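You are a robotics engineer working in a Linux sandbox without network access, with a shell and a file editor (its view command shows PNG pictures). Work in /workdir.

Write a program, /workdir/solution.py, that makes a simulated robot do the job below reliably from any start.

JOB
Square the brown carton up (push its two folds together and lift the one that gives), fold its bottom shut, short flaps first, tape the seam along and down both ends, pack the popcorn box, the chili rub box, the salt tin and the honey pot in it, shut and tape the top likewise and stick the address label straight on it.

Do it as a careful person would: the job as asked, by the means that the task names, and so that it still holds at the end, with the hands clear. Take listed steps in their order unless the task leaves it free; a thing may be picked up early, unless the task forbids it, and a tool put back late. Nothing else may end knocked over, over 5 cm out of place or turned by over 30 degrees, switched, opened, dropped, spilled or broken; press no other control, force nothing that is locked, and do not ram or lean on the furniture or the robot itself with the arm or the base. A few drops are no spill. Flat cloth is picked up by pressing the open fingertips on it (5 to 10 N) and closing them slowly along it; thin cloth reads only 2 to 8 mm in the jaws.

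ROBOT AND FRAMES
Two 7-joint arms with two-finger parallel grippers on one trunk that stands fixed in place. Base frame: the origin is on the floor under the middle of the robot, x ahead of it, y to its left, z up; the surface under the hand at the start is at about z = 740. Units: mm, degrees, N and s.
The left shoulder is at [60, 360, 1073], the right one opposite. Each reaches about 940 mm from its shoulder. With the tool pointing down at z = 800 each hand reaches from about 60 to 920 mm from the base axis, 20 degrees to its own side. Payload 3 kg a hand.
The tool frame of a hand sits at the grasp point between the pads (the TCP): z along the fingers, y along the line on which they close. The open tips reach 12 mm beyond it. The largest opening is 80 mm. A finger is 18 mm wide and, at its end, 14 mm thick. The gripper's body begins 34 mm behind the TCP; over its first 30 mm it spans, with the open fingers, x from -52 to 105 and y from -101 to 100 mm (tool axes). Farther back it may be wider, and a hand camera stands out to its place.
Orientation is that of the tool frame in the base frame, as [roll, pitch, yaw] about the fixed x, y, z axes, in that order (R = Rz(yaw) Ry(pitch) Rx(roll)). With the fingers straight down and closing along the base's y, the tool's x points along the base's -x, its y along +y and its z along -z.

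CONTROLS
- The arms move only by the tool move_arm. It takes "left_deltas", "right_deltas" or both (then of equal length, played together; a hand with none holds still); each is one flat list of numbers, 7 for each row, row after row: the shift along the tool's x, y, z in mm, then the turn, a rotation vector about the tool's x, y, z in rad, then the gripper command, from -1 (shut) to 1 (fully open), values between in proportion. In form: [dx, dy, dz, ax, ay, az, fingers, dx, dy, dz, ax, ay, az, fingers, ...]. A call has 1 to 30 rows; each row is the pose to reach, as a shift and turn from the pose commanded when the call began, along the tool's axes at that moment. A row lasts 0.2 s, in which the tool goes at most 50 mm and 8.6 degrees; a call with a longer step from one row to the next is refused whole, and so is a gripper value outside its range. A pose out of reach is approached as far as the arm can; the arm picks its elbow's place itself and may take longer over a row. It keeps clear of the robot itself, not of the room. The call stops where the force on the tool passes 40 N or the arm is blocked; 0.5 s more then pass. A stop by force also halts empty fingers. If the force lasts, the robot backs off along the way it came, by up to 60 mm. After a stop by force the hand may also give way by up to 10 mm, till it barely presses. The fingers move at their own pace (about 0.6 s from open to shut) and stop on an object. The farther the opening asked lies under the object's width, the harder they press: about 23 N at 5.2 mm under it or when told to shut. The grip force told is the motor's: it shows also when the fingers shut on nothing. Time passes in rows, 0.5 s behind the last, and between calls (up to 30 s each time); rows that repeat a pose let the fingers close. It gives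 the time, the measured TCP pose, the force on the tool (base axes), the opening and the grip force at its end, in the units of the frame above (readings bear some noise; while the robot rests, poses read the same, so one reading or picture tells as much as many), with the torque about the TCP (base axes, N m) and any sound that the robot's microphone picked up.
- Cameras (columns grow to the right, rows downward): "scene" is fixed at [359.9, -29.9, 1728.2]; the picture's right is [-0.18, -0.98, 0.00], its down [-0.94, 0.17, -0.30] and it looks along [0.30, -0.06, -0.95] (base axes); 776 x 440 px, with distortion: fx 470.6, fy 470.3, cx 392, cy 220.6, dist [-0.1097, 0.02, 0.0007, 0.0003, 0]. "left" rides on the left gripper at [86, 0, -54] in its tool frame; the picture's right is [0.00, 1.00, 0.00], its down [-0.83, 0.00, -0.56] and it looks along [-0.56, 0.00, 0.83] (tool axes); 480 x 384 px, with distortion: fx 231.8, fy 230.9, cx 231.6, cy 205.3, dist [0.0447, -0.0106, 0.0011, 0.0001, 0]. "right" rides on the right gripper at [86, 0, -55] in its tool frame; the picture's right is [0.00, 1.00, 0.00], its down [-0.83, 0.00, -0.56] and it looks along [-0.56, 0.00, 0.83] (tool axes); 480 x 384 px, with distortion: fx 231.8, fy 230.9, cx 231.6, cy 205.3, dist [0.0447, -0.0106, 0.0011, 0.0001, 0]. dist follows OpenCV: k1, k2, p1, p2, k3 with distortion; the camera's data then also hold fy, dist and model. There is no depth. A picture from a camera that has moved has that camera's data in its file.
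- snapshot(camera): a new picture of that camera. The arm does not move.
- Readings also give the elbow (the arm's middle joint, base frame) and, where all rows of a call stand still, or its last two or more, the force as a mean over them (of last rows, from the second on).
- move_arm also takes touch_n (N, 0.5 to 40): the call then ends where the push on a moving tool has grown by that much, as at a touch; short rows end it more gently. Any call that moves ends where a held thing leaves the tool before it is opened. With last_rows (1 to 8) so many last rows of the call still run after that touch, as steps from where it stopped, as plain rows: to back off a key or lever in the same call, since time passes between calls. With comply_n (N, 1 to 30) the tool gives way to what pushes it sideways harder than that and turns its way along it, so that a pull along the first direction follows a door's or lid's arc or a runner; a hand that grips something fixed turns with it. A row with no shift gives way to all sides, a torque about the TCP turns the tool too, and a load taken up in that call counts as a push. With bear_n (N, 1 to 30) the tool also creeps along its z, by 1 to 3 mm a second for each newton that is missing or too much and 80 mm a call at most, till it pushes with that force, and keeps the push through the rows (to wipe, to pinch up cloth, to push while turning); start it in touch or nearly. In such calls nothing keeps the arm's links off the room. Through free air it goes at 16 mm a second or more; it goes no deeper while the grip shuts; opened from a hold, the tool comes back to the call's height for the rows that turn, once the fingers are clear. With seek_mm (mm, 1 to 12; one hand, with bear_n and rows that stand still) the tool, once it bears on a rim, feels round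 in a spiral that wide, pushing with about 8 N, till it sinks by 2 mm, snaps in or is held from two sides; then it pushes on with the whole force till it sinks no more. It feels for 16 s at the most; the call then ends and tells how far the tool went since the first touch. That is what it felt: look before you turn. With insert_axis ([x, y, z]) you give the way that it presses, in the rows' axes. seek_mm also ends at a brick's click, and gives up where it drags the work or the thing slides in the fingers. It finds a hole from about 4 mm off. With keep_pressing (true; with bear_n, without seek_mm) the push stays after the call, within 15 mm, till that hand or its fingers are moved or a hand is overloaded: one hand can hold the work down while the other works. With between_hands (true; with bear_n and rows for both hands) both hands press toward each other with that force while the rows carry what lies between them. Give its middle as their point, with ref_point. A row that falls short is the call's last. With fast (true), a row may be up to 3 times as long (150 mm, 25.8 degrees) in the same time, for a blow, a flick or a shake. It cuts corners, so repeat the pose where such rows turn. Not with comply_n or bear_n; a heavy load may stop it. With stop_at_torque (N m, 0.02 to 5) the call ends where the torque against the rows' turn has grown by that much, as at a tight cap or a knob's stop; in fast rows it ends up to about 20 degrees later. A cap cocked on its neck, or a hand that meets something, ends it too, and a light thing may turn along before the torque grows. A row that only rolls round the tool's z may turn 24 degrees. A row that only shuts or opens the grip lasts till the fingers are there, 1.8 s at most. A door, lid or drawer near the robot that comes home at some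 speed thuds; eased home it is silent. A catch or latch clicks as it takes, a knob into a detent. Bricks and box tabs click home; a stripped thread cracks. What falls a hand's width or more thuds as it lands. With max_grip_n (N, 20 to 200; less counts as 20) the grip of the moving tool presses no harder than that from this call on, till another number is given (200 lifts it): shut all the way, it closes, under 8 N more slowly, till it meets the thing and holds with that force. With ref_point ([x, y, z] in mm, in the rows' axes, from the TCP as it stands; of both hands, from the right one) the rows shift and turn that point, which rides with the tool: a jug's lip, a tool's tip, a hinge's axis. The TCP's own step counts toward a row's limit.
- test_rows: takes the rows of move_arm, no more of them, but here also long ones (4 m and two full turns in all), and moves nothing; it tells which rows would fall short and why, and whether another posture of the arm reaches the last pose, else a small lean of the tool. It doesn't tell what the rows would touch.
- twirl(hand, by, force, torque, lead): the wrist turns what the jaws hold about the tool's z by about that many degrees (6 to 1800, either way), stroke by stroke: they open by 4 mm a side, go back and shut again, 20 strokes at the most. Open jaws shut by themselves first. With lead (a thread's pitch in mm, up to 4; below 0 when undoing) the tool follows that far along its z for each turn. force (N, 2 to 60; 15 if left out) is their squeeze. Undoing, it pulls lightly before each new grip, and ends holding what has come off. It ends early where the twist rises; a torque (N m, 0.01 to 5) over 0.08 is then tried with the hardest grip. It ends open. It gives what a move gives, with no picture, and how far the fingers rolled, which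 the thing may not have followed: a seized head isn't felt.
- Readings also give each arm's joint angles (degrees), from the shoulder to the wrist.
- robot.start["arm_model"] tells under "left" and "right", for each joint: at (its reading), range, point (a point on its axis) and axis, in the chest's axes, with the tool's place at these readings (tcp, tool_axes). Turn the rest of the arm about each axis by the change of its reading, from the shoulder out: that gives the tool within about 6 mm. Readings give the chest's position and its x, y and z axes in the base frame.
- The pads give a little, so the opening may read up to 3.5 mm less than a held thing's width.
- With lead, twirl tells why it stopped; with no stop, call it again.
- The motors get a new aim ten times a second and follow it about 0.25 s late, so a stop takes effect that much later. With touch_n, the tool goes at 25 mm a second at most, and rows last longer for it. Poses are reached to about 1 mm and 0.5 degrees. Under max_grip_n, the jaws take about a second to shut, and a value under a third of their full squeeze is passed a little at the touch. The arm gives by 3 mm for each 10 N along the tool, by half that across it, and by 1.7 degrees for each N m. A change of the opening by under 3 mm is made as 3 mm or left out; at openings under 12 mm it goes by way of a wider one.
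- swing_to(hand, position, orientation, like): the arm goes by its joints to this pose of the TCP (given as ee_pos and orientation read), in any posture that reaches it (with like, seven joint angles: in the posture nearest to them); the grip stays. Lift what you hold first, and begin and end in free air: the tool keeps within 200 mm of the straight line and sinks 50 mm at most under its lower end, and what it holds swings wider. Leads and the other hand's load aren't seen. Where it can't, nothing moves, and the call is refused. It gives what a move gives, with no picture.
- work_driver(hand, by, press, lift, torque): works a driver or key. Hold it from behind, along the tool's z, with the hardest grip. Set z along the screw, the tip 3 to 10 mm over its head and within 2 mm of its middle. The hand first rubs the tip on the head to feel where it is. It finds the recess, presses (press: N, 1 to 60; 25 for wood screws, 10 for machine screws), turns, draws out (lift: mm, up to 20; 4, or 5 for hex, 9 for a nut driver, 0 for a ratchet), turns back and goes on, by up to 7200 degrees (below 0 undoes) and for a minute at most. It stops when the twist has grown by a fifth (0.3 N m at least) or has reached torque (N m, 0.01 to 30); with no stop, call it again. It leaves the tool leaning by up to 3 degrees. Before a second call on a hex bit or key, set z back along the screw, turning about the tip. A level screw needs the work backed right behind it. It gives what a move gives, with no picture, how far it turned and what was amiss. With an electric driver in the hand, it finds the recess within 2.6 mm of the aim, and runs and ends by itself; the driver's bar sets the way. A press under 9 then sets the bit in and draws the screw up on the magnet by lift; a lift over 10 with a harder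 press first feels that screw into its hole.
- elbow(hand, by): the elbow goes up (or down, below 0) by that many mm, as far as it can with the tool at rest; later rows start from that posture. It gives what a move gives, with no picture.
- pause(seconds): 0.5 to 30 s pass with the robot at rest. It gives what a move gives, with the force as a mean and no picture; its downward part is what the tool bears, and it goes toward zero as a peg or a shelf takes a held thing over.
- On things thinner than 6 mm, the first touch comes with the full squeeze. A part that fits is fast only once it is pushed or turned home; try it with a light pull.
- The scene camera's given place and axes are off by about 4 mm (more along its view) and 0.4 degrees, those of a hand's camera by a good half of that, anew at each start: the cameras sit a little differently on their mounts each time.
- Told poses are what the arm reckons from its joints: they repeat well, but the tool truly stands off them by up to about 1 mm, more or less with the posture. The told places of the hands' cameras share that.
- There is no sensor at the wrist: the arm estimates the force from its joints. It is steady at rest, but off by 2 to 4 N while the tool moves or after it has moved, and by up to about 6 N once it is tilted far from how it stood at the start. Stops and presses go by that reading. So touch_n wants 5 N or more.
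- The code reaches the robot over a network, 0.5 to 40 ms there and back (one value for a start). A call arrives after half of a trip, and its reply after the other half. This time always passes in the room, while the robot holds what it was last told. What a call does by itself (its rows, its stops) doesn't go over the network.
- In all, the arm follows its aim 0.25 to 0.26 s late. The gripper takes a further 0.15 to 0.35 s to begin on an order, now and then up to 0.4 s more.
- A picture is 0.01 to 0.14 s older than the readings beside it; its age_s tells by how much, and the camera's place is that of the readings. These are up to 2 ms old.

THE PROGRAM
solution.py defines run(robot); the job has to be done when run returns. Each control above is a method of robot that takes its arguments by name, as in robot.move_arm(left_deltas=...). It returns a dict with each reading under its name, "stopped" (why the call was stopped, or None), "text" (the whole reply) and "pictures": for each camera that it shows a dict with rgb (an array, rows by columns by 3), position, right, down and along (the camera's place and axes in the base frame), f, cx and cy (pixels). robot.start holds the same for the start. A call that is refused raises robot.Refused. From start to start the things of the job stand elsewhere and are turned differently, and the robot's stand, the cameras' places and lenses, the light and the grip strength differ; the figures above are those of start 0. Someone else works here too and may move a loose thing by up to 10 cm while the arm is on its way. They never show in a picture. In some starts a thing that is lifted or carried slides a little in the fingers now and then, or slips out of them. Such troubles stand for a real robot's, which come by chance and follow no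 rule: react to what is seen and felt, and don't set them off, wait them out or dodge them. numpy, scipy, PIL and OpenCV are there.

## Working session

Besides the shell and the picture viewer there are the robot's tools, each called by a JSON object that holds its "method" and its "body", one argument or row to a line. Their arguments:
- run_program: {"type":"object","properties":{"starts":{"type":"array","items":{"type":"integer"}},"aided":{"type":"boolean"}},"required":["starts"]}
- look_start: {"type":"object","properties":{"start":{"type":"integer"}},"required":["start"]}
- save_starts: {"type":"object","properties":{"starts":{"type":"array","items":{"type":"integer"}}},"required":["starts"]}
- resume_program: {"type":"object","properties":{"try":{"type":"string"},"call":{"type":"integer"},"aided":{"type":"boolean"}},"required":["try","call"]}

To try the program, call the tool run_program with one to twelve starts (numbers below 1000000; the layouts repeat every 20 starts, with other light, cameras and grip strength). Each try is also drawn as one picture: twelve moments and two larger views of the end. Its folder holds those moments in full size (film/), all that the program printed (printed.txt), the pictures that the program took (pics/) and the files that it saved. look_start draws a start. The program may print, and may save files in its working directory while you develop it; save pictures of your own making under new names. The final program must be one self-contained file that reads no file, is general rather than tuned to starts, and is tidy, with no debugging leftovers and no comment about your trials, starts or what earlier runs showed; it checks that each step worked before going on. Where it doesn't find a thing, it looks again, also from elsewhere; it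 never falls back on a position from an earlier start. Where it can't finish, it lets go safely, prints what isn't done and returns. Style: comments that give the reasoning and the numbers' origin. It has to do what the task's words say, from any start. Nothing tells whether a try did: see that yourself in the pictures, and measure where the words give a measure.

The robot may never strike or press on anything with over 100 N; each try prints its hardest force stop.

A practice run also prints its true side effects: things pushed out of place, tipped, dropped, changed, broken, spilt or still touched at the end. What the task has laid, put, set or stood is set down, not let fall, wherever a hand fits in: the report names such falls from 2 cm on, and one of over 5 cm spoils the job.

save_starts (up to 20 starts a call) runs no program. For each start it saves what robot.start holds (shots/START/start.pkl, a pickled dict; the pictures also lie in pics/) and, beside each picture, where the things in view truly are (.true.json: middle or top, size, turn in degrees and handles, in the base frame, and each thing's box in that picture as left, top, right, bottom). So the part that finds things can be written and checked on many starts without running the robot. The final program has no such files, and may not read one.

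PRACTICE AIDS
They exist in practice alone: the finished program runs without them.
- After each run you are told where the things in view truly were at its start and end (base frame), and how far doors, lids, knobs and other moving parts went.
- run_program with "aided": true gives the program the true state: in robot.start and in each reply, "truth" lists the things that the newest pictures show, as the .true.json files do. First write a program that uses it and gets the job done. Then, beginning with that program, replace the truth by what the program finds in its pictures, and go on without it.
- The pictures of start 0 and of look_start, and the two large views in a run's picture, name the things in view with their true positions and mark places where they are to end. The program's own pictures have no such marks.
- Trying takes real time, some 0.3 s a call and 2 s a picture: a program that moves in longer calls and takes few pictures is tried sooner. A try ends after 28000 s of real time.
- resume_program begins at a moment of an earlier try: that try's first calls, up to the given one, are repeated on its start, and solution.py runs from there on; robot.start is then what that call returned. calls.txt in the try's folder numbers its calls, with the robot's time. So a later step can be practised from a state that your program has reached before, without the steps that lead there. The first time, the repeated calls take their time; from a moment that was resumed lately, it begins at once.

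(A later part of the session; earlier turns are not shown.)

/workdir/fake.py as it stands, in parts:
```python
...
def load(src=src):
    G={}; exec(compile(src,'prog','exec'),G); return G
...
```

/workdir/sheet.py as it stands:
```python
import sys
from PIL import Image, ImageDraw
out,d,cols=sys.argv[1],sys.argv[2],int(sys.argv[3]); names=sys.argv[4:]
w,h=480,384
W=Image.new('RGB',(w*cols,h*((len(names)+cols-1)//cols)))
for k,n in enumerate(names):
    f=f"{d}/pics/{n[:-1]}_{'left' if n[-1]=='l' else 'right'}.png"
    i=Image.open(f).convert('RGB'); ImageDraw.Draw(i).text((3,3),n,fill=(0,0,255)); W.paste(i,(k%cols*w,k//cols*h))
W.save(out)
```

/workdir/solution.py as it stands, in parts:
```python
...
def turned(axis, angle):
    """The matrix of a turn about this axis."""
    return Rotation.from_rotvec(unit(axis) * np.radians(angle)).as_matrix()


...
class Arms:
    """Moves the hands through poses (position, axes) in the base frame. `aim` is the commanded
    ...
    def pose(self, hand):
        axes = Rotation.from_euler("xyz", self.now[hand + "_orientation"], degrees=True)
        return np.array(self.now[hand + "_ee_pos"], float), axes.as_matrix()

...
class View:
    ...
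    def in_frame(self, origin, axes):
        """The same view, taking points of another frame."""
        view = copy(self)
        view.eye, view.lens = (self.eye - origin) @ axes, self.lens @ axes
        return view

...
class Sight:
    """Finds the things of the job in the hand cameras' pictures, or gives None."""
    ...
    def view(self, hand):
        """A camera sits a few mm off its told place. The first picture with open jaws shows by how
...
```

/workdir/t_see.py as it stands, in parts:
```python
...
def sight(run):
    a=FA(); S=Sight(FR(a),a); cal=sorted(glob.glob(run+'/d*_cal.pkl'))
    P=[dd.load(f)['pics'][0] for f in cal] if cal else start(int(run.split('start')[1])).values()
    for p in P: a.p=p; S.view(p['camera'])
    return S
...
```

View /workdir/s1.png

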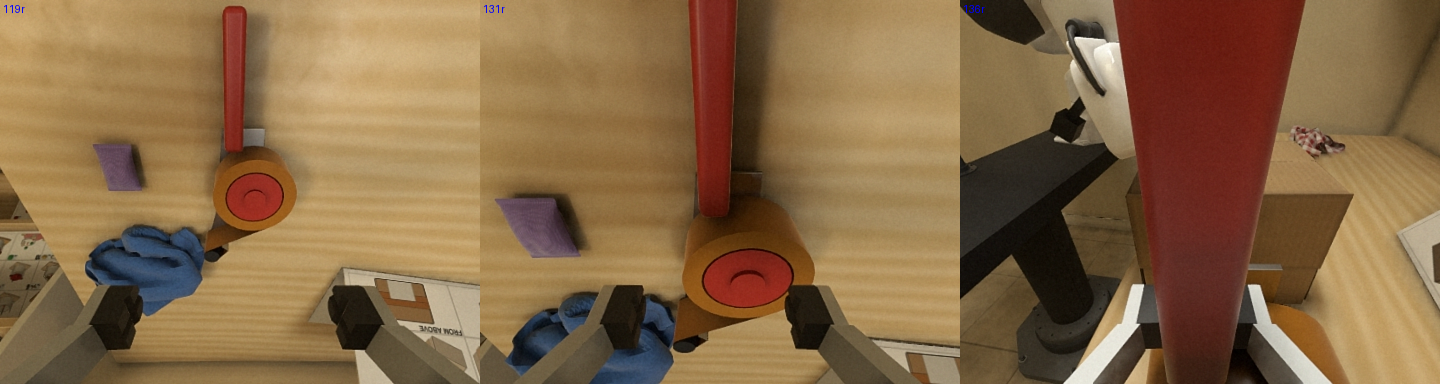

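```bash
cd /workdir && export OMP_NUM_THREADS=1 && sed -n 200,228p solution.py; sed -n 440,667p solution.py
```

```text
    def swing(self, hand, pose, like):
        """Goes to the pose by the joints, ending in the posture nearest to `like`."""
        orientation = Rotation.from_matrix(pose[1]).as_euler("xyz", degrees=True)
        self.call("swing_to", hand=hand, position=pose[0].tolist(), orientation=orientation.tolist(),
                  like=[float(angle) for angle in like])
        self.aim[hand] = pose
        if self.now["stopped"]:
            self.settle()
            raise Trouble("the swing was stopped: " + self.now["stopped"])

    def feel(self, station, depths, push, enough):
        """Goes on through station(depth) till push() has grown by `enough` since the first
        depth, which is to be in free air. Returns that depth, or None if nothing resisted.
        Unlike a stop by touch_n, this leaves the push on, also that of the other hand."""
        self.go(station(depths[0]), step=6)
        free = push()
        for depth in depths[1:]:
            self.go(station(depth), step=3)
            if push() - free >= enough:
                return depth
        return None


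# ---------------------------------------------------------------------------- shapes
Thing = namedtuple("Thing", "xy yaw")
# The carton while it lies on a long wall: the middle of the left fold, the heading from there to
# the right fold, and the angle by which the ring of walls has opened (2 when flat, 90 when square).
Sleeve = namedtuple("Sleeve", "fold yaw ring")
            c, s = float(cs(angle)), float(sn(angle))
            stroke = np.exp(-((column * c + row * s) / 4.5) ** 2 - ((row * c - column * s) / 0.6) ** 2)
            step = cv2.filter2D(slope_y * c - slope_x * s, -1, stroke / stroke.sum())
            step = np.sqrt(np.einsum("ijk,ijk->ij", step, step))
            step = step / (step + 0.06)
            edges.append(step - cv2.blur(step, (13, 13)))
        self.edges = np.array(edges)
        self.edges[:, (0, -1)] = self.edges[:, :, (0, -1)] = 0
        self.wide_edges = np.array([cv2.dilate(edge, np.ones((3, 3))) for edge in self.edges])
        hue, saturation, value = cv2.split(cv2.cvtColor(cv2.GaussianBlur(rgb, (0, 0), 1.2) / 255, cv2.COLOR_RGB2HSV))
        self.masks = {colour: (abs((hue - middle + 180) % 360 - 180) < spread) & (saturation > least) & (value > 0.1)
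                      for colour, (middle, spread, least) in COLOURS.items()}
        self.masks["white"] = (saturation < 0.25) & (value > 0.45)

    def in_frame(self, origin, axes):
        """The same view, taking points of another frame."""
        view = copy(self)
        view.eye, view.lens = (self.eye - origin) @ axes, self.lens @ axes
        return view

    def pixels(self, points):
        ray = (points - self.eye) @ self.lens.T
        return ray[..., :2] / np.maximum(ray[..., 2:], 1)

    def index(self, pixels):
        column, row = np.moveaxis(np.clip(np.rint(pixels), 0, self.size - 1).astype(int), -1, 0)
        return row, column

    def holds(self, points):
        pixels = self.pixels(points)
        return ((pixels > 0) & (pixels < self.size)).all(-1)

    def shows(self, colour, points):
        return self.masks[colour][self.index(self.pixels(points))]

    def shows_tape(self, points, across):
        """The tape is 48 wide and, in light or shade, 10 to 20 % redder than the card beside it."""
        here, left, right = (self.redness[self.index(self.pixels(points + across * aside))] for aside in (0, 48, -48))
        return np.mean(here - (left + right) / 2 > 0.05) > 0.75

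    def outline(self, shape):
        """The pieces in sight: their numbers, their offset to the contour, their run in pixels."""
        normal = np.cross(shape.panels[:, 1], shape.panels[:, 2])
        normal /= np.linalg.norm(normal, axis=1, keepdims=True)
        to_panel = np.linalg.inv(np.stack([shape.panels[:, 1], shape.panels[:, 2], normal], 1))
        local = (np.vstack([shape.points, self.eye]) - shape.panels[:, :1]) @ to_panel
        there, eye = local[:, :-1], local[:, -1:]
        behind = there[..., 2] * np.sign(eye[..., 2]) < -CARD
        through = there + (eye - there) * (abs(there[..., 2:]) / (abs(there[..., 2:]) + abs(eye[..., 2:]) + 1e-9))
        seen = np.flatnonzero(~(behind & (abs(through[..., :2] - 0.5) < 0.51).all(-1)).any(0))
        # Of the two faces of a thick sheet, the one that bounds it in the picture gives the edge.
        points, runs, swell = shape.points[seen], shape.runs[seen], shape.swell[seen]
        sight = points - self.eye
        side = -np.sign(np.sum(sight * swell, 1) * np.sum(sight * np.cross(runs, swell), 1))
        aside = np.cross(runs, sight)
        offset = swell * side[:, None] + shape.girth[seen] * aside / np.linalg.norm(aside, axis=1, keepdims=True)
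        return seen, offset, self.pixels(points + runs / 2) - self.pixels(points - runs / 2)


def direction(runs):
    return np.rint(np.arctan2(runs[:, 1], runs[:, 0]) / np.pi * DIRECTIONS).astype(int) % DIRECTIONS


def shared_lengths(pixels, runs):
    """The pieces' lengths in the picture. Those within a pixel or two of one line, like the edges
    of a flap that is seen edge on, share its length."""
    lengths = np.linalg.norm(runs, axis=1, keepdims=True) + 1e-9
    along = runs / lengths
    ahead, aside = (axis @ pixels.T - np.sum(axis * pixels, 1, keepdims=True)
                    for axis in (along, along[:, ::-1] * (-1, 1)))
    half = abs(along @ runs.T) / 2
    overlap = np.maximum(np.minimum(ahead + half, lengths / 2) - np.maximum(ahead - half, -lengths / 2), 0)
    return lengths[:, 0] / np.maximum(1, np.sum(overlap / lengths * np.clip(1.5 - abs(aside) / 2, 0, 1), 1))


class Fit:
    """Lays shape(values) on the edges of some views. The first two values are x and y."""

    def __init__(self, views, shape, colour=None):
        self.views, self.shape, self.colour = views, shape, colour

    def paint(self, shape, shifts=np.zeros((1, 1, 3))):
        """For each shift, the share of the painted points that show the colour."""
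        return np.mean([view.shows(self.colour, shape.paint + shifts).mean(1) for view in self.views], axis=0)

    def score(self, values, shifts=np.zeros((1, 1, 3))):
        """For each shift, the outline's length weighted by how clear its edges are. Pieces on no
        edge (under 0.07) count against it."""
        shape, total, length = self.shape(values), np.zeros(len(shifts)), 0
        paint = self.paint(shape, shifts) if self.colour else total.copy()
        hopeful = paint >= paint.max() / 2
        for view in self.views:
            seen, swell, runs = view.outline(shape)
            lengths = shared_lengths(view.pixels(shape.points[seen] + swell), runs)
            row, column = view.index(view.pixels(shape.points[seen] + swell + shifts[hopeful]))
            total[hopeful] += (view.wide_edges[direction(runs), row, column] - 0.07) @ lengths
            length += lengths.sum()
        return np.where(hopeful, total + 0.3 * paint * length, -np.inf)

    def search(self, values, number, choices, reach=0, step=1):
        """The best of the choices for one of the values, each tried on a grid of places."""
        offsets = np.arange(-reach, reach + step / 2, step)
        shifts = np.stack(np.meshgrid(offsets, offsets, [0]), -1).reshape(-1, 1, 3)
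        tries = np.tile(values, (len(choices), 1))
        tries[:, number] = choices
        scores = np.array([self.score(each, shifts) for each in tries])
        best, shift = np.unravel_index(scores.argmax(), scores.shape)
        tries[best, :2] += shifts[shift, 0, :2]
        return tries[best]

    def place(self, values, reach, step, turn, turn_step):
        """The best place and yaw (the third value) on a grid round the given ones."""
        return self.search(values, 2, values[2] + np.arange(-turn, turn + 1, turn_step), reach, step)

    def refine(self, values, reaches=(4, 3, 2, 2)):
        """Gauss-Newton steps toward the nearest clear edges within so many pixels. Returns the
        values and the support: the share of the outline that lies on an edge."""
        for reach in reaches:
            shape, nudged = self.shape(values), [self.shape(values + d) for d in np.eye(len(values)) * 0.5]
            offsets = np.arange(-reach, reach + 0.1, 0.25)
            normal, gain, found, whole = 0.02 * np.eye(len(values)), 0, 0, 1e-9
            for view in self.views:
                seen, swell, runs = view.outline(shape)
                lengths = np.linalg.norm(runs, axis=1) + 1e-9
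                across = runs[:, ::-1] * (-1, 1) / lengths[:, None]
                pixels = view.pixels(shape.points[seen] + swell)
                column, row = np.moveaxis(pixels[:, None] + offsets[:, None] * across[:, None], -1, 0)
                clear = map_coordinates(view.edges, (direction(runs)[:, None] + 0 * row, row, column), order=1)
                gap = offsets[(clear - 0.04 * (offsets / reach) ** 2).argmax(1)]
                on_edge = (clear.max(1) > 0.08) & (abs(gap) < reach)
                weight = lengths * on_edge * np.minimum(clear.max(1), 0.25) / (1 + (2 * gap / reach) ** 2)
                moves = np.array([view.pixels(each.points[seen] + swell) - pixels for each in nudged])
                slopes = 2 * np.sum(moves * across, 2)
                normal += (slopes * weight) @ slopes.T
                gain += (slopes * weight) @ gap
                found += lengths @ on_edge
                whole += lengths @ view.holds(shape.points[seen] + swell)
            values = values + np.linalg.solve(normal, gain)
        return values, found / whole


def lying(model):
    """shape(values) for a model on the table: x, y, yaw, and then the model's own values."""
    return lambda values: model(*values[3:]).moved(turned(Z, values[2]), point(values, 0))


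class Sight:
    """Finds the things of the job in the hand cameras' pictures, or gives None."""

    def __init__(self, robot, arms):
        self.robot, self.arms = robot, arms
        self.mount_error = {}

    def picture(self, hand):
        return self.robot.snapshot(camera=hand)["pictures"][hand]

    def view(self, hand):
        """A camera sits a few mm off its told place. The first picture with open jaws shows by how
        much, as the pads' place on the hand is known."""
        view, (tcp, axes) = View(self.picture(hand)), self.arms.pose(hand)
        if hand not in self.mount_error and self.arms.width(hand) > 79:
            fit = Fit([view.in_frame(tcp, axes)], lambda shift: pads_shape().moved(np.eye(3), shift))
            shift, support = fit.refine(fit.place(np.zeros(3), 8, 1, 8, 1))
            if support > 0.9:
                self.mount_error[hand] = shift
        view.eye -= axes @ self.mount_error.get(hand, np.zeros(3))
        return view

    def carton(self, fit, guess, turn, rings, flaps=()):
        """The better of a search near the guess and one 120 mm round it, as far as someone may
        have moved it. The angles are tried one after the other. Many of the carton's edges are
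        too faint to see, so a good half of them will do."""
        near, far = fit.place(guess, 16, 4, 9, 3), fit.place(guess, 120, 6, turn, 4)
        fits = []
        for values in [near] + [far] * bool(abs(far - near).max() > 8):
            for reach, step in ((16, 4), (4, 2)):
                values = fit.place(fit.search(values, 3, rings, reach, step), reach, step, step * 2, step / 2)
                for number, angles in enumerate(flaps, 4):
                    values = fit.search(values, number, angles)
            fits.append(fit.refine(values))
        values, support = max(fits, key=lambda each: fit.score(each[0])[0])
        return values if support > 0.55 else None

    def sleeve(self, views, expected):
        guess = np.array([*expected.fold, expected.yaw, expected.ring], float)
        values = self.carton(Fit(views, lying(sleeve_shape)), guess, 36, range(2, 120, 3))
        return None if values is None else Sleeve(values[:2], *values[2:])

    def box(self, views, expected):
        """Flaps that lie under others, or under tape, are taken to be shut."""
        free = 0 if min(expected.long_flaps) > 80 else 2 if min(expected.long_flaps) > 25 else 4
        shut = (90,) * (4 - free)
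        flaps = (*expected.long_flaps, *expected.short_flaps)[:free]
        guess = np.array([*expected.centre, expected.heading, expected.skew, *flaps], float)
        long, short = range(-90, 91, 5), range(-20, 111, 5)
        values = self.carton(Fit(views, lying(lambda *angles: box_shape(expected.rim, *angles, *shut))), guess,
                             20, range(-36, 37, 3), (long, long, short, short)[:free])
        if values is None:
            return None
        flaps = (*values[4:], *shut)
        return Box(values[:2], values[2], values[3], flaps[2:], flaps[:2], expected.bottom_up)

    def thing(self, views, shape, colour, expected, reach, turn):
        """The best place for a coloured shape, and its merit: 1 if all edges and all the colour are there."""
        fit = Fit(views, lying(lambda: shape), colour)
        values = fit.place(np.array([*expected.xy, expected.yaw], float), reach, 4, turn, 5)
        values, support = fit.refine(fit.place(values, 4, 1, min(turn, 4), 1), (3, 2, 2))
        merit = 0.7 * support + 0.3 * fit.paint(fit.shape(values))[0]
        return Thing(values[:2], values[2] if turn else expected.yaw), merit

    def gun(self, views, expected):
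        gun, merit = self.thing(views, gun_shape(), "red", expected, 140, 30)
        return gun if merit > 0.78 else None

    def fallen_gun(self, views, near, least):
        """The gun's origin, and its yaw, pitch and roll. It lies in one of the ways in which it comes
        to rest, or nearly so if it leans on something."""
        shape, found = fallen_gun_shape().moved(np.eye(3), -ROLL), []
        fit = Fit(views, lambda values: shape.moved(euler(values[2:5]), point(values, values[5])), "red")
        for rest in GUN_RESTS:
            values = fit.place(np.array([*near, 0, *rest]), 260, 5, 180, 5)
            for number in (3, 5, 2):
                values = fit.search(values, number, values[number] + np.arange(-12, 13, 3), 6, 2)
            values, support = fit.refine(values)
            found.append((0.7 * support + 0.3 * fit.paint(fit.shape(values))[0], values))
        merit, values = max(found, key=lambda each: each[0])
        return (point(values, values[5]) - euler(values[2:5]) @ ROLL, values[2:5]) if merit > least else None
```

```bash
cd /workdir && export OMP_NUM_THREADS=1 && cat > x16.py <<'E'
import json,glob,numpy as np
for d in sorted(glob.glob('runs/09[27]_start*')):
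    fs=sorted(glob.glob(d+'/pics/*_right.json'))
    j=json.load(open(fs[0])); print(d,fs[0].split('/')[-1],j['position'],j['along'],j['f'])
E
python x16.py; cat runs/097_start243/printed.txt | head; sed -n 1095,1180p solution.py
```

```text
runs/092_start224 000_right.json [526.5, -262.8, 1095.7] [0.561, 0.0006, -0.8278] 231.8
runs/092_start225 000_right.json [417.6, -282.8, 1087.9] [0.5616, 0.0006, -0.8274] 231.8
runs/092_start226 000_right.json [402.6, -343.0, 1089.1] [0.5606, 0.0032, -0.8281] 231.8
runs/092_start227 000_right.json [499.8, -366.1, 1050.8] [0.5632, -0.0005, -0.8264] 231.8
runs/092_start228 000_right.json [356.6, -268.4, 1044.3] [0.562, -0.0009, -0.8271] 231.8
runs/092_start229 000_right.json [343.3, -300.2, 1136.5] [0.5626, -0.0003, -0.8267] 231.8
runs/092_start230 000_right.json [418.3, -289.2, 1099.7] [0.562, 0.0001, -0.8272] 231.8
runs/092_start231 000_right.json [480.9, -324.9, 1121.6] [0.561, -0.0009, -0.8278] 231.8
runs/092_start232 000_right.json [406.6, -230.3, 1111.4] [0.5627, 0.0014, -0.8267] 231.8
runs/092_start233 000_right.json [465.9, -283.1, 1139.1] [0.5624, -0.0008, -0.8268] 231.8
runs/092_start234 000_right.json [433.9, -345.4, 1125.2] [0.5629, -0.0005, -0.8265] 231.8
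runs/092_start235 000_right.json [430.1, -221.7, 1061.6] [0.562, 0.0014, -0.8272] 231.8
runs/097_start236 000_right.json [408.1, -281.7, 1034.7] [0.5639, 0.0014, -0.8258] 231.8
runs/097_start237 000_right.json [477.7, -375.0, 1125.0] [0.5605, 0.0014, -0.8281] 231.8
runs/097_start238 000_right.json [434.9, -253.7, 1082.5] [0.561, -0.0012, -0.8278] 231.8
runs/097_start239 000_right.json [436.3, -288.8, 1070.1] [0.5624, 0.0004, -0.8269] 231.8
runs/097_start240 000_right.json [481.2, -356.4, 1051.0] [0.5635, -0.0003, -0.8261] 231.8
runs/097_start241 000_right.json [395.2, -230.4, 1039.1] [0.5624, -0.0017, -0.8269] 231.8
runs/097_start242 000_right.json [426.7, -259.0, 1134.0] [0.563, -0.0003, -0.8265] 231.8
runs/097_start243 000_right.json [405.9, -320.7, 1057.8] [0.5642, 0.002, -0.8256] 231.8
runs/097_start244 000_right.json [404.3, -225.9, 1124.0] [0.5616, -0.001, -0.8274] 231.8
runs/097_start245 000_right.json [430.9, -239.4, 1032.9] [0.5625, 0.0007, -0.8269] 231.8
runs/097_start246 000_right.json [444.4, -367.4, 1108.0] [0.5622, 0.0002, -0.8271] 231.8
runs/097_start247 000_right.json [496.3, -256.1, 1074.9] [0.5632, -0.0003, -0.8263] 231.8
solution.py:675: RuntimeWarning: invalid value encountered in sqrt
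  half = 12.9 / np.sqrt(1 - (17.5 / (view.eye @ axes[:, 2])) ** 2)
solution.py:500: RuntimeWarning: invalid value encountered in cast
  return np.rint(np.arctan2(runs[:, 1], runs[:, 0]) / np.pi * DIRECTIONS).astype(int) % DIRECTIONS
solution.py:465: RuntimeWarning: invalid value encountered in cast
  column, row = np.moveaxis(np.clip(np.rint(pixels), 0, self.size - 1).astype(int), -1, 0)
Traceback (most recent call last):

    def press_long_flaps(self, inward, up):
        """The fingertips so far from the creases. Leaning by 40 degrees, the hands clear each other."""
        box = self.box
        return {hand: placed(INNER_EDGE, point(box.centre, box.rim + up) + side * (77 - inward), leaning(side, 40))
                for hand, side in sides(level(box.heading + 90))}

    def raise_long_flaps(self):
        """Brings flaps that hang out to 35 degrees past upright, from where they spring upright."""
        arms, push, press = self.arms, self.push_long_flaps, self.press_long_flaps
        arms.go(push(-90, 20, 18, 80), jaws={"left": 80, "right": 80})
        arms.go(push(-90, 20, 18), step=15)
        arms.go(push(-70, 20), push(-55, 22), push(-40, 26), push(-20, 32), press(10, 55), press(32, 45), rows=3)
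        arms.wait(3)
        arms.go(press(-30, 60), press(-50, 130), rows=2)

    def fold_long_flaps(self):
        """The short flaps keep these from being overbent. Held shut for 8 s they stay over half
        shut, which lets one hand press both of them down from above."""
        arms, push, press = self.arms, self.push_long_flaps, self.press_long_flaps
        arms.go(push(-90, 32, 20, 70), jaws={"left": 80, "right": 80})
        arms.go(push(-90, 32, 20), step=15)
        arms.go(*[press(*at) for at in ((10, 55), (28, 47), (42, 35), (50, 24), (52, 17), (52, 9))], rows=3)
        arms.wait(8)
        arms.go(press(30, 40), press(-30, 60), press(-40, 130), rows=2)

    def splay_long_flaps(self):
        """Holds the long flaps out at their end stop of 120 degrees, so that they stay at about 70
        and leave room for the wrist that packs."""
        arms, box = self.arms, self.box
        centre = point(box.centre, box.rim)

        def both(angle, up=0):
            station = {}
            for hand, side in sides(level(box.heading + 90)):
                axes = leaning(side, 20)
                inner = -side * cs(angle) + Z * sn(angle)
                on_flap = centre + 77 * side + 55 * (side * sn(angle) + Z * cs(angle))
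                station[hand] = placed(TIP, on_flap + inner * (1.5 + 9 * abs(inner @ axes[:, 0])) + Z * up, axes)
            return station

        arms.go(both(0, 90), jaws={"left": 80, "right": 80})
        arms.go(both(-22, 50), both(-22), rows=4)
        arms.go(*[both(angle) for angle in (*range(0, 124, 15), 124)], rows=2)
        arms.wait(8)
        arms.go(both(110), both(90), both(60, 10), both(60, 110), rows=2)

    # ------------------------------------------------------------------ moving the carton
    def flip_box(self):
        """Squeezes the carton between the fingertips with 13 N and rolls it over with both wrists.
        The tips hold only within 15 degrees of square on the wall, hence leans of 75 to 105."""
        arms, box = self.arms, self.box

        def both(xy, heading, up, half, lean, roll=0):
            # The tips press 25 below the walls' middle (869), so that the hands clear the table afterwards.
            across = level(heading + 90)
            turn, edge = turned(across, roll), np.sign(90.001 - lean)
            return {hand: placed((-9 * edge, 0, 12), point(xy, 869 + up) + side * half + turn @ Z * (9 * edge - 25),
                                 turn @ leaning(side, lean)) for hand, side in sides(across)}

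        # First it is slid to the right, to make room for the left hand beside the feeder.
        across = level(box.heading + 90)
        here = (box.centre + across[:2] * min(0, (FLIP_AT - box.centre) @ across[:2] + 20), box.heading)
        arms.go(both(box.centre, box.heading, 130, 110, 40), jaws={"left": 80, "right": 80})
        arms.go(both(box.centre, box.heading, 35, 95, 40), both(box.centre, box.heading, 35, 80, 40), step=30)
        arms.go(both(*here, 35, 80, 40), step=15)
        arms.go(both(*here, 25, 92, 45), both(*here, 0, 92, 75))
        half = arms.feel(lambda half: both(*here, 0, half, 75), (85, 77, 75, 73, 71, 69, 67),
                         lambda: (arms.force("left") - arms.force("right")) @ across / 2, 13)
        check(half is not None, "the carton is not between the hands")
        # Lifted by 90, its corners and flaps clear the table as it rolls.
        arms.go(*[both(here[0] + (FLIP_AT - here[0]) * k, box.heading * (1 - k), 90 * min(1, 2 * k), half,
                       75 + 15 * max(0, 2 * k - 1)) for k in np.linspace(0, 1, 11)[1:]])
        arms.go(*[both(FLIP_AT, 0, 90, half, 90, roll) for roll in np.linspace(0, 180, 27)[1:]])
        self.box, self.taped = Box(FLIP_AT, 0.0, 0.0, (0, 0), (0, 0), False), False
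        # With no flaps under it, it now stands 76 lower.
        arms.go(*[both(FLIP_AT, 0, 90 - 70 * k, half, 90 + 15 * k, 180) for k in np.linspace(0, 1, 6)[1:]])
        arms.go(both(FLIP_AT, 0, -66, half, 105, 180), step=18)
        arms.go(both(FLIP_AT, 0, -76, half, 105, 180), step=3)
```

{"method": "save_starts", "body": {
  "starts": [243]
}}

```text
shots/243: start.pkl, pics/000_scene.true.json, pics/000_right.true.json, pics/000_left.true.json
```

```bash
cd /workdir && export OMP_NUM_THREADS=1 && cat > x16.py <<'E'
import json,glob,numpy as np,pickle
import solution as S
out=[]
for f in sorted(glob.glob('shots/*/start.pkl')):
    st=pickle.load(open(f,'rb'))
    class R:
        start=st
        def snapshot(self,camera): return {'pictures':{camera:st['pictures'][camera]}}
    arms=S.Arms(R()); sight=S.Sight(R(),arms)
    told=(np.array(st['pictures']['right']['position'])-arms.pose('right')[0])@arms.pose('right')[1]
    v=sight.view('right').in_frame(*arms.pose('right'))
    print(f.split('/')[1],told.round(1),v.eye.round(1),[(v.eye@S.turned(S.Y,a)[:,2]).round(1) for a in(0,15,18.75)])
E
python x16.py
```

```text
0 [ 86.    0.2 -55.2] [ 85.    2.1 -54.4] [np.float64(-54.4), np.float64(-30.5), np.float64(-24.2)]
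1 [ 85.5   0.3 -55.1] [ 85.1   0.  -57.6] [np.float64(-57.6), np.float64(-33.6), np.float64(-27.1)]
10 [ 86.5  -0.4 -55.4] [ 87.9   0.1 -59.7] [np.float64(-59.7), np.float64(-34.9), np.float64(-28.3)]
11 [ 84.8  -0.3 -54.9] [ 86.9  -0.3 -54.3] [np.float64(-54.3), np.float64(-29.9), np.float64(-23.5)]
12 [ 85.7   0.4 -55.2] [ 84.6  -0.5 -52.6] [np.float64(-52.6), np.float64(-28.9), np.float64(-22.6)]
13 [ 84.9  -0.4 -55. ] [ 85.3   0.8 -54.1] [np.float64(-54.1), np.float64(-30.2), np.float64(-23.8)]
14 [ 86.2  -0.4 -55.2] [ 86.2  -1.4 -53.3] [np.float64(-53.3), np.float64(-29.1), np.float64(-22.7)]
15 [ 86.6  -0.1 -55.2] [ 84.   -0.7 -53.9] [np.float64(-53.9), np.float64(-30.3), np.float64(-24.0)]
16 [ 86.2   0.6 -55.2] [ 87.4  -2.5 -56.2] [np.float64(-56.2), np.float64(-31.6), np.float64(-25.1)]
17 [ 84.9  -0.5 -55.1] [ 88.7  -0.3 -60.9] [np.float64(-60.9), np.float64(-35.9), np.float64(-29.2)]
18 [ 85.8   0.5 -55.1] [ 87.6  -0.8 -59.7] [np.float64(-59.7), np.float64(-35.0), np.float64(-28.4)]
19 [ 86.6  -0.  -55. ] [ 86.1  -1.3 -56.5] [np.float64(-56.5), np.float64(-32.3), np.float64(-25.8)]
2 [ 85.4   0.6 -54.9] [ 85.9  -0.5 -54.5] [np.float64(-54.5), np.float64(-30.4), np.float64(-24.0)]
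243 [ 85.4   0.6 -55.3] [ 86.6  -1.8 -48.9] [np.float64(-48.9), np.float64(-24.8), np.float64(-18.4)]
3 [ 85.1  -0.6 -55.1] [ 84.8   0.3 -54. ] [np.float64(-54.0), np.float64(-30.2), np.float64(-23.8)]
4 [ 86.2   0.4 -55.3] [ 84.4   1.  -52.1] [np.float64(-52.1), np.float64(-28.5), np.float64(-22.2)]
5 [ 86.2   0.1 -55.1] [ 87.9  -4.7 -56.6] [np.float64(-56.6), np.float64(-31.9), np.float64(-25.4)]
6 [ 86.3  -0.1 -55. ] [ 87.1   4.8 -53. ] [np.float64(-53.0), np.float64(-28.7), np.float64(-22.2)]
7 [ 86.4   0.1 -55.3] [ 83.6   1.9 -55.7] [np.float64(-55.7), np.float64(-32.2), np.float64(-25.9)]
8 [ 86.1   0.5 -55. ] [ 83.6   0.3 -51.9] [np.float64(-51.9), np.float64(-28.5), np.float64(-22.3)]
9 [ 85.5   0.8 -55. ] [ 84.   1. -55.] [np.float64(-55.0), np.float64(-31.4), np.float64(-25.1)]
```

```bash
cd /workdir && export OMP_NUM_THREADS=1 && sed -n 1470,1623p solution.py; ls runs/097_start241/pics | grep png | tr '\n' ' '; echo; ls runs/097_start245/pics | grep png | tr '\n' ' '; cat mk.sh; ls src
```

```text
    def square_up(self):
        if self.sleeve.ring < 8:
            self.place_sleeve()
            self.pop_sleeve()
            check(self.see_sleeve(ring=16).ring >= 8, "the carton has not opened")
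        if self.sleeve.ring < 62:
            self.overbend_sleeve()
            check(self.see_sleeve(ring=80).ring >= 62, "the carton has sprung back")

    def stand_up(self):
        if not self.box:
            self.stand_sleeve()
        self.see_box()

    def bring(self, goal, heading):
        for _ in range(3):
            if self.box.is_at(goal, heading):
                return
            move = self.slide_box if min(self.box.long_flaps) > 25 else self.pull_box
            move(goal, heading)
            self.see_box()
        check(self.box.is_at(goal, heading, slack=2), "the carton does not follow the hand")

    def shut_short_flaps(self):
        self.fold_short_flaps()
        check(min(self.see_box(skew=0, short_flaps=(90, 90)).short_flaps) > 83, "the short flaps stand up again")

    def shut_long_flaps(self):
        if min(self.box.long_flaps) < -30:
            self.raise_long_flaps()
            check(min(self.see_box(long_flaps=(0, 0)).long_flaps) > -30, "the long flaps hang out again")
        if max(self.box.long_flaps) < 25:
            self.bring(TAPE_AT, TAPE_HEADING)
        self.fold_long_flaps()
        # They rest at 40 to 55 degrees, but a flap that is seen edge on may read 10 less.
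        check(min(self.see_box(long_flaps=(48, 48)).long_flaps) > 25, "the long flaps stand up again")

    def tape(self):
        if self.gun_lost:
            self.move_gun(GUN_REST)
            self.see_box()
        self.bring(TAPE_AT, TAPE_HEADING)
        if not self.taped:
            self.move_gun(GUN_REST)
            self.tape_seam(GUN_REST if self.box.bottom_up else self.gun_home)
        self.taped = self.see_tape()
        check(self.taped, "the tape does not run along the seam and down both ends")

    def turn_over(self):
        if self.box.bottom_up:
            self.flip_box()
        self.see_box()

    def open_wide(self):
        self.bring(PACK_AT, FOLD_HEADING)
        self.splay_long_flaps()
        check(max(self.see_box(long_flaps=(-70, -70)).long_flaps) < -55, "the long flaps stand up again")

    def pack(self, name):
        lying, lost_at = self.see_good(name), self.good_lost_at
        if lying or lost_at is None or self.box.gap(lost_at) > 30:  # else it has slipped into the carton
            if lying and self.box.gap(lying.xy, overhang=75) < 125:  # the hand's body needs that much room
                self.bring(CLEAR_OF_GOODS, FOLD_HEADING)
                lying = self.see_good(name)
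            if lying and self.missed_grips > 1 and self.free_good(name, lying):
                lying = self.see_good(name)
            check(lying, f"the {name} is not to be seen")
            good = self.take_good(name, lying)
            if not self.box.is_at(PACK_AT, FOLD_HEADING):
                self.pull_box(PACK_AT, FOLD_HEADING)
                self.arms.go(RIGHT_ASIDE)
            self.stow_good(name, good)
        self.good_lost_at = None

    def label(self):
        if not self.label_carried:
            self.carry_label()
        label = self.see_label()
        self.label_carried = bool(label)
        check(label, "the label is not on the carton")
        self.press_label(label)
        label = self.see_label()
        check(label and abs(label.yaw - self.box.heading) < 8, "the label does not lie straight")

    # ------------------------------------------------------------------ all of it
    def let_go(self):
        """Sets down what is held, frees both hands and brings them to rest high over the table.
        What has slipped out is to be looked for under the hand."""
        arms = self.arms
        arms.settle()
        slipped = {hand: f"({hand} hand): the held thing left" in arms.now["text"] for hand in HANDS}
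        with suppress(Trouble):
            if self.gun_held and not slipped["right"]:
                arms.shift(right=max(0, 1100 - arms.aim["right"][0][2]) * Z)
                arms.go(GUN_HIGH)
                arms.go(self.at_gun(GUN_REST, 1000), self.at_gun(GUN_REST, GUN_CARRIED), step=25)
                self.lay_gun(GUN_REST)
            if self.good_held and not slipped["left"]:
                self.return_good()
                self.good_held = None
        if self.gun_held:
            self.gun, self.gun_lost = Thing(arms.aim["right"][0][:2], 0.0), True
        if self.good_held:
            self.good_lost_at = arms.aim["left"][0][:2]
        self.gun_held, self.good_held = False, None
        with suppress(Trouble):
            arms.go(dict(arms.aim), rows=4, jaws={hand: min(80, arms.width(hand) + 20) for hand in HANDS})
        for hand in HANDS:
            with suppress(Trouble):  # a leaning hand first backs off along its fingers
                fingers = arms.aim[hand][1][:, 2]
                arms.shift(**{hand: 30 * Z if fingers[2] < -0.9 else 10 * Z - 40 * fingers})
        for hand in HANDS:
            with suppress(Trouble):
                arms.shift(**{hand: max(0, 1080 - arms.aim[hand][0][2]) * Z})
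        for hand, (pose, like) in REST.items():
            with suppress(Trouble):
                arms.swing(hand, pose, like)

    def steps(self):
        def shut(end):
            return [(f"fold the {end}'s short flaps", self.shut_short_flaps),
                    (f"fold the {end}'s long flaps", self.shut_long_flaps), (f"tape the {end}", self.tape)]

        return [("lay the tape gun aside", partial(self.move_gun, GUN_REST)),
                ("square the carton up", self.square_up), ("stand it bottom up", self.stand_up), *shut("bottom"),
                ("turn the carton over", self.turn_over), ("open its top wide", self.open_wide),
                *[(f"pack the {name}", partial(self.pack, name)) for name in PACKING],
                ("look at the packed carton", self.see_box), *shut("top"),
                ("put the tape gun back", lambda: self.move_gun(self.gun_home)), ("stick the label on", self.label)]

    def insist(self, name, step):
        """Gives a step ten tries, with a fresh look at the carton before each new one."""
        for failures in range(10):
            try:
                if failures:
                    self.see_box() if self.box else self.see_sleeve()
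                step()
                return True
            except Trouble as trouble:
                print(f"Trouble as I {name}: {trouble}")
                self.let_go()
        return False

    def run(self):
        steps = self.steps()
        for number, (name, step) in enumerate(steps):
            if not self.insist(name, step):
                print("Not done:", "; ".join(name for name, _ in steps[number:]))
                return
        print("The carton is packed, taped and labelled.")


def run(robot):
    Job(robot).run()
000_left.png 000_right.png 000_scene.png 002_right.png 004_right.png 016_right.png 021_left.png 022_right.png 034_left.png 035_right.png 052_left.png 053_right.png 070_left.png 071_right.png 086_left.png 087_right.png 096_left.png 097_right.png 107_left.png 108_right.png 117_left.png 118_right.png 120_right.png 130_right.png 136_right.png 138_right.png 185_left.png 186_right.png 188_left.png 189_right.png 211_left.png 212_right.png 222_left.png 223_right.png 231_left.png 232_right.png 236_left.png 238_left.png 240_left.png 252_left.png 254_left.png 257_left.png 269_left.png 271_left.png 273_left.png 285_left.png 287_left.png 289_left.png 300_left.png 301_right.png 309_left.png 310_right.png 318_left.png 319_right.png 328_left.png 329_right.png 338_left.png 339_right.png 341_right.png 349_right.png 355_right.png 357_right.png 396_left.png 397_right.png 399_left.png 400_right.png 412_left.png 413_right.png 415_right.png 417_right.png 426_right.png 435_right.png 440_right.png 442_right.png 481_left.png 482_right.png 484_left.png 485_right.png 488_right.png 491_left.png 507_left.png 508_right.png 518_left.png 519_right.png 
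000_left.png 000_right.png 000_scene.png 002_right.png 005_right.png 016_right.png 021_left.png 022_right.png 035_left.png 036_right.png 053_left.png 054_right.png 071_left.png 072_right.png 086_left.png 087_right.png 096_left.png 097_right.png 107_left.png 108_right.png 117_left.png 118_right.png 120_right.png 130_right.png 136_right.png 138_right.png 183_left.png 184_right.png 186_left.png 187_right.png 209_left.png 210_right.png 220_left.png 221_right.png 229_left.png 230_right.png 234_left.png 236_left.png 238_left.png 250_left.png 253_left.png 255_left.png 269_left.png 271_left.png 273_left.png 285_left.png 287_left.png 290_left.png 300_left.png 301_right.png 304_left.png 306_left.png 309_left.png 319_left.png 320_right.png 328_left.png 329_right.png 337_left.png 338_right.png 349_left.png 350_right.png 357_left.png 358_right.png 360_right.png 369_right.png 374_right.png 376_right.png 416_left.png 417_right.png 419_left.png 420_right.png 431_left.png 432_right.png 434_right.png 436_right.png 446_right.png 454_right.png 459_right.png 461_right.png 499_left.png 500_right.png 502_left.png 503_right.png 506_right.png 509_left.png 526_left.png 527_right.png 537_left.png 538_right.png #!/bin/bash
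# mk.sh truth|dev|final [extra.py]
cd /workdir
B=src/b_see.py; [ -f $B ] || B=src/b_stub.py
cat src/a_base.py $B src/c_job.py > solution.py
[ "$1" = final ] && exit 0
[ "$1" = truth ] && echo "USE_TRUTH = True" >> solution.py
[ -n "$2" ] && cat $2 >> solution.py
cat devtail.py >> solution.py
python -c "import ast;ast.parse(open('solution.py').read())"
a_base.py
b_see.py
b_stub.py
c_job.py
```

```bash
cd /workdir && export OMP_NUM_THREADS=1 && python ver.py 097 v1.png 236 237 238 239 240 241 & cd /workdir && python ver.py 097 v2.png 242 244 245 246 247 & cd /workdir && OMP_NUM_THREADS=1 python legs.py 097 v3.png 236 237 238 239 240 241 242 244 245 246 247; wait
```

```text
(no output)
```

```bash
cd /workdir && python sheet.py s1.png runs/097_start241 4 396l 397r 399l 400r 481l 482r 484l 485r; python sheet.py s2.png runs/097_start245 4 416l 417r 419l 420r 499l 500r 502l 503r
```

```text
(no output)
```

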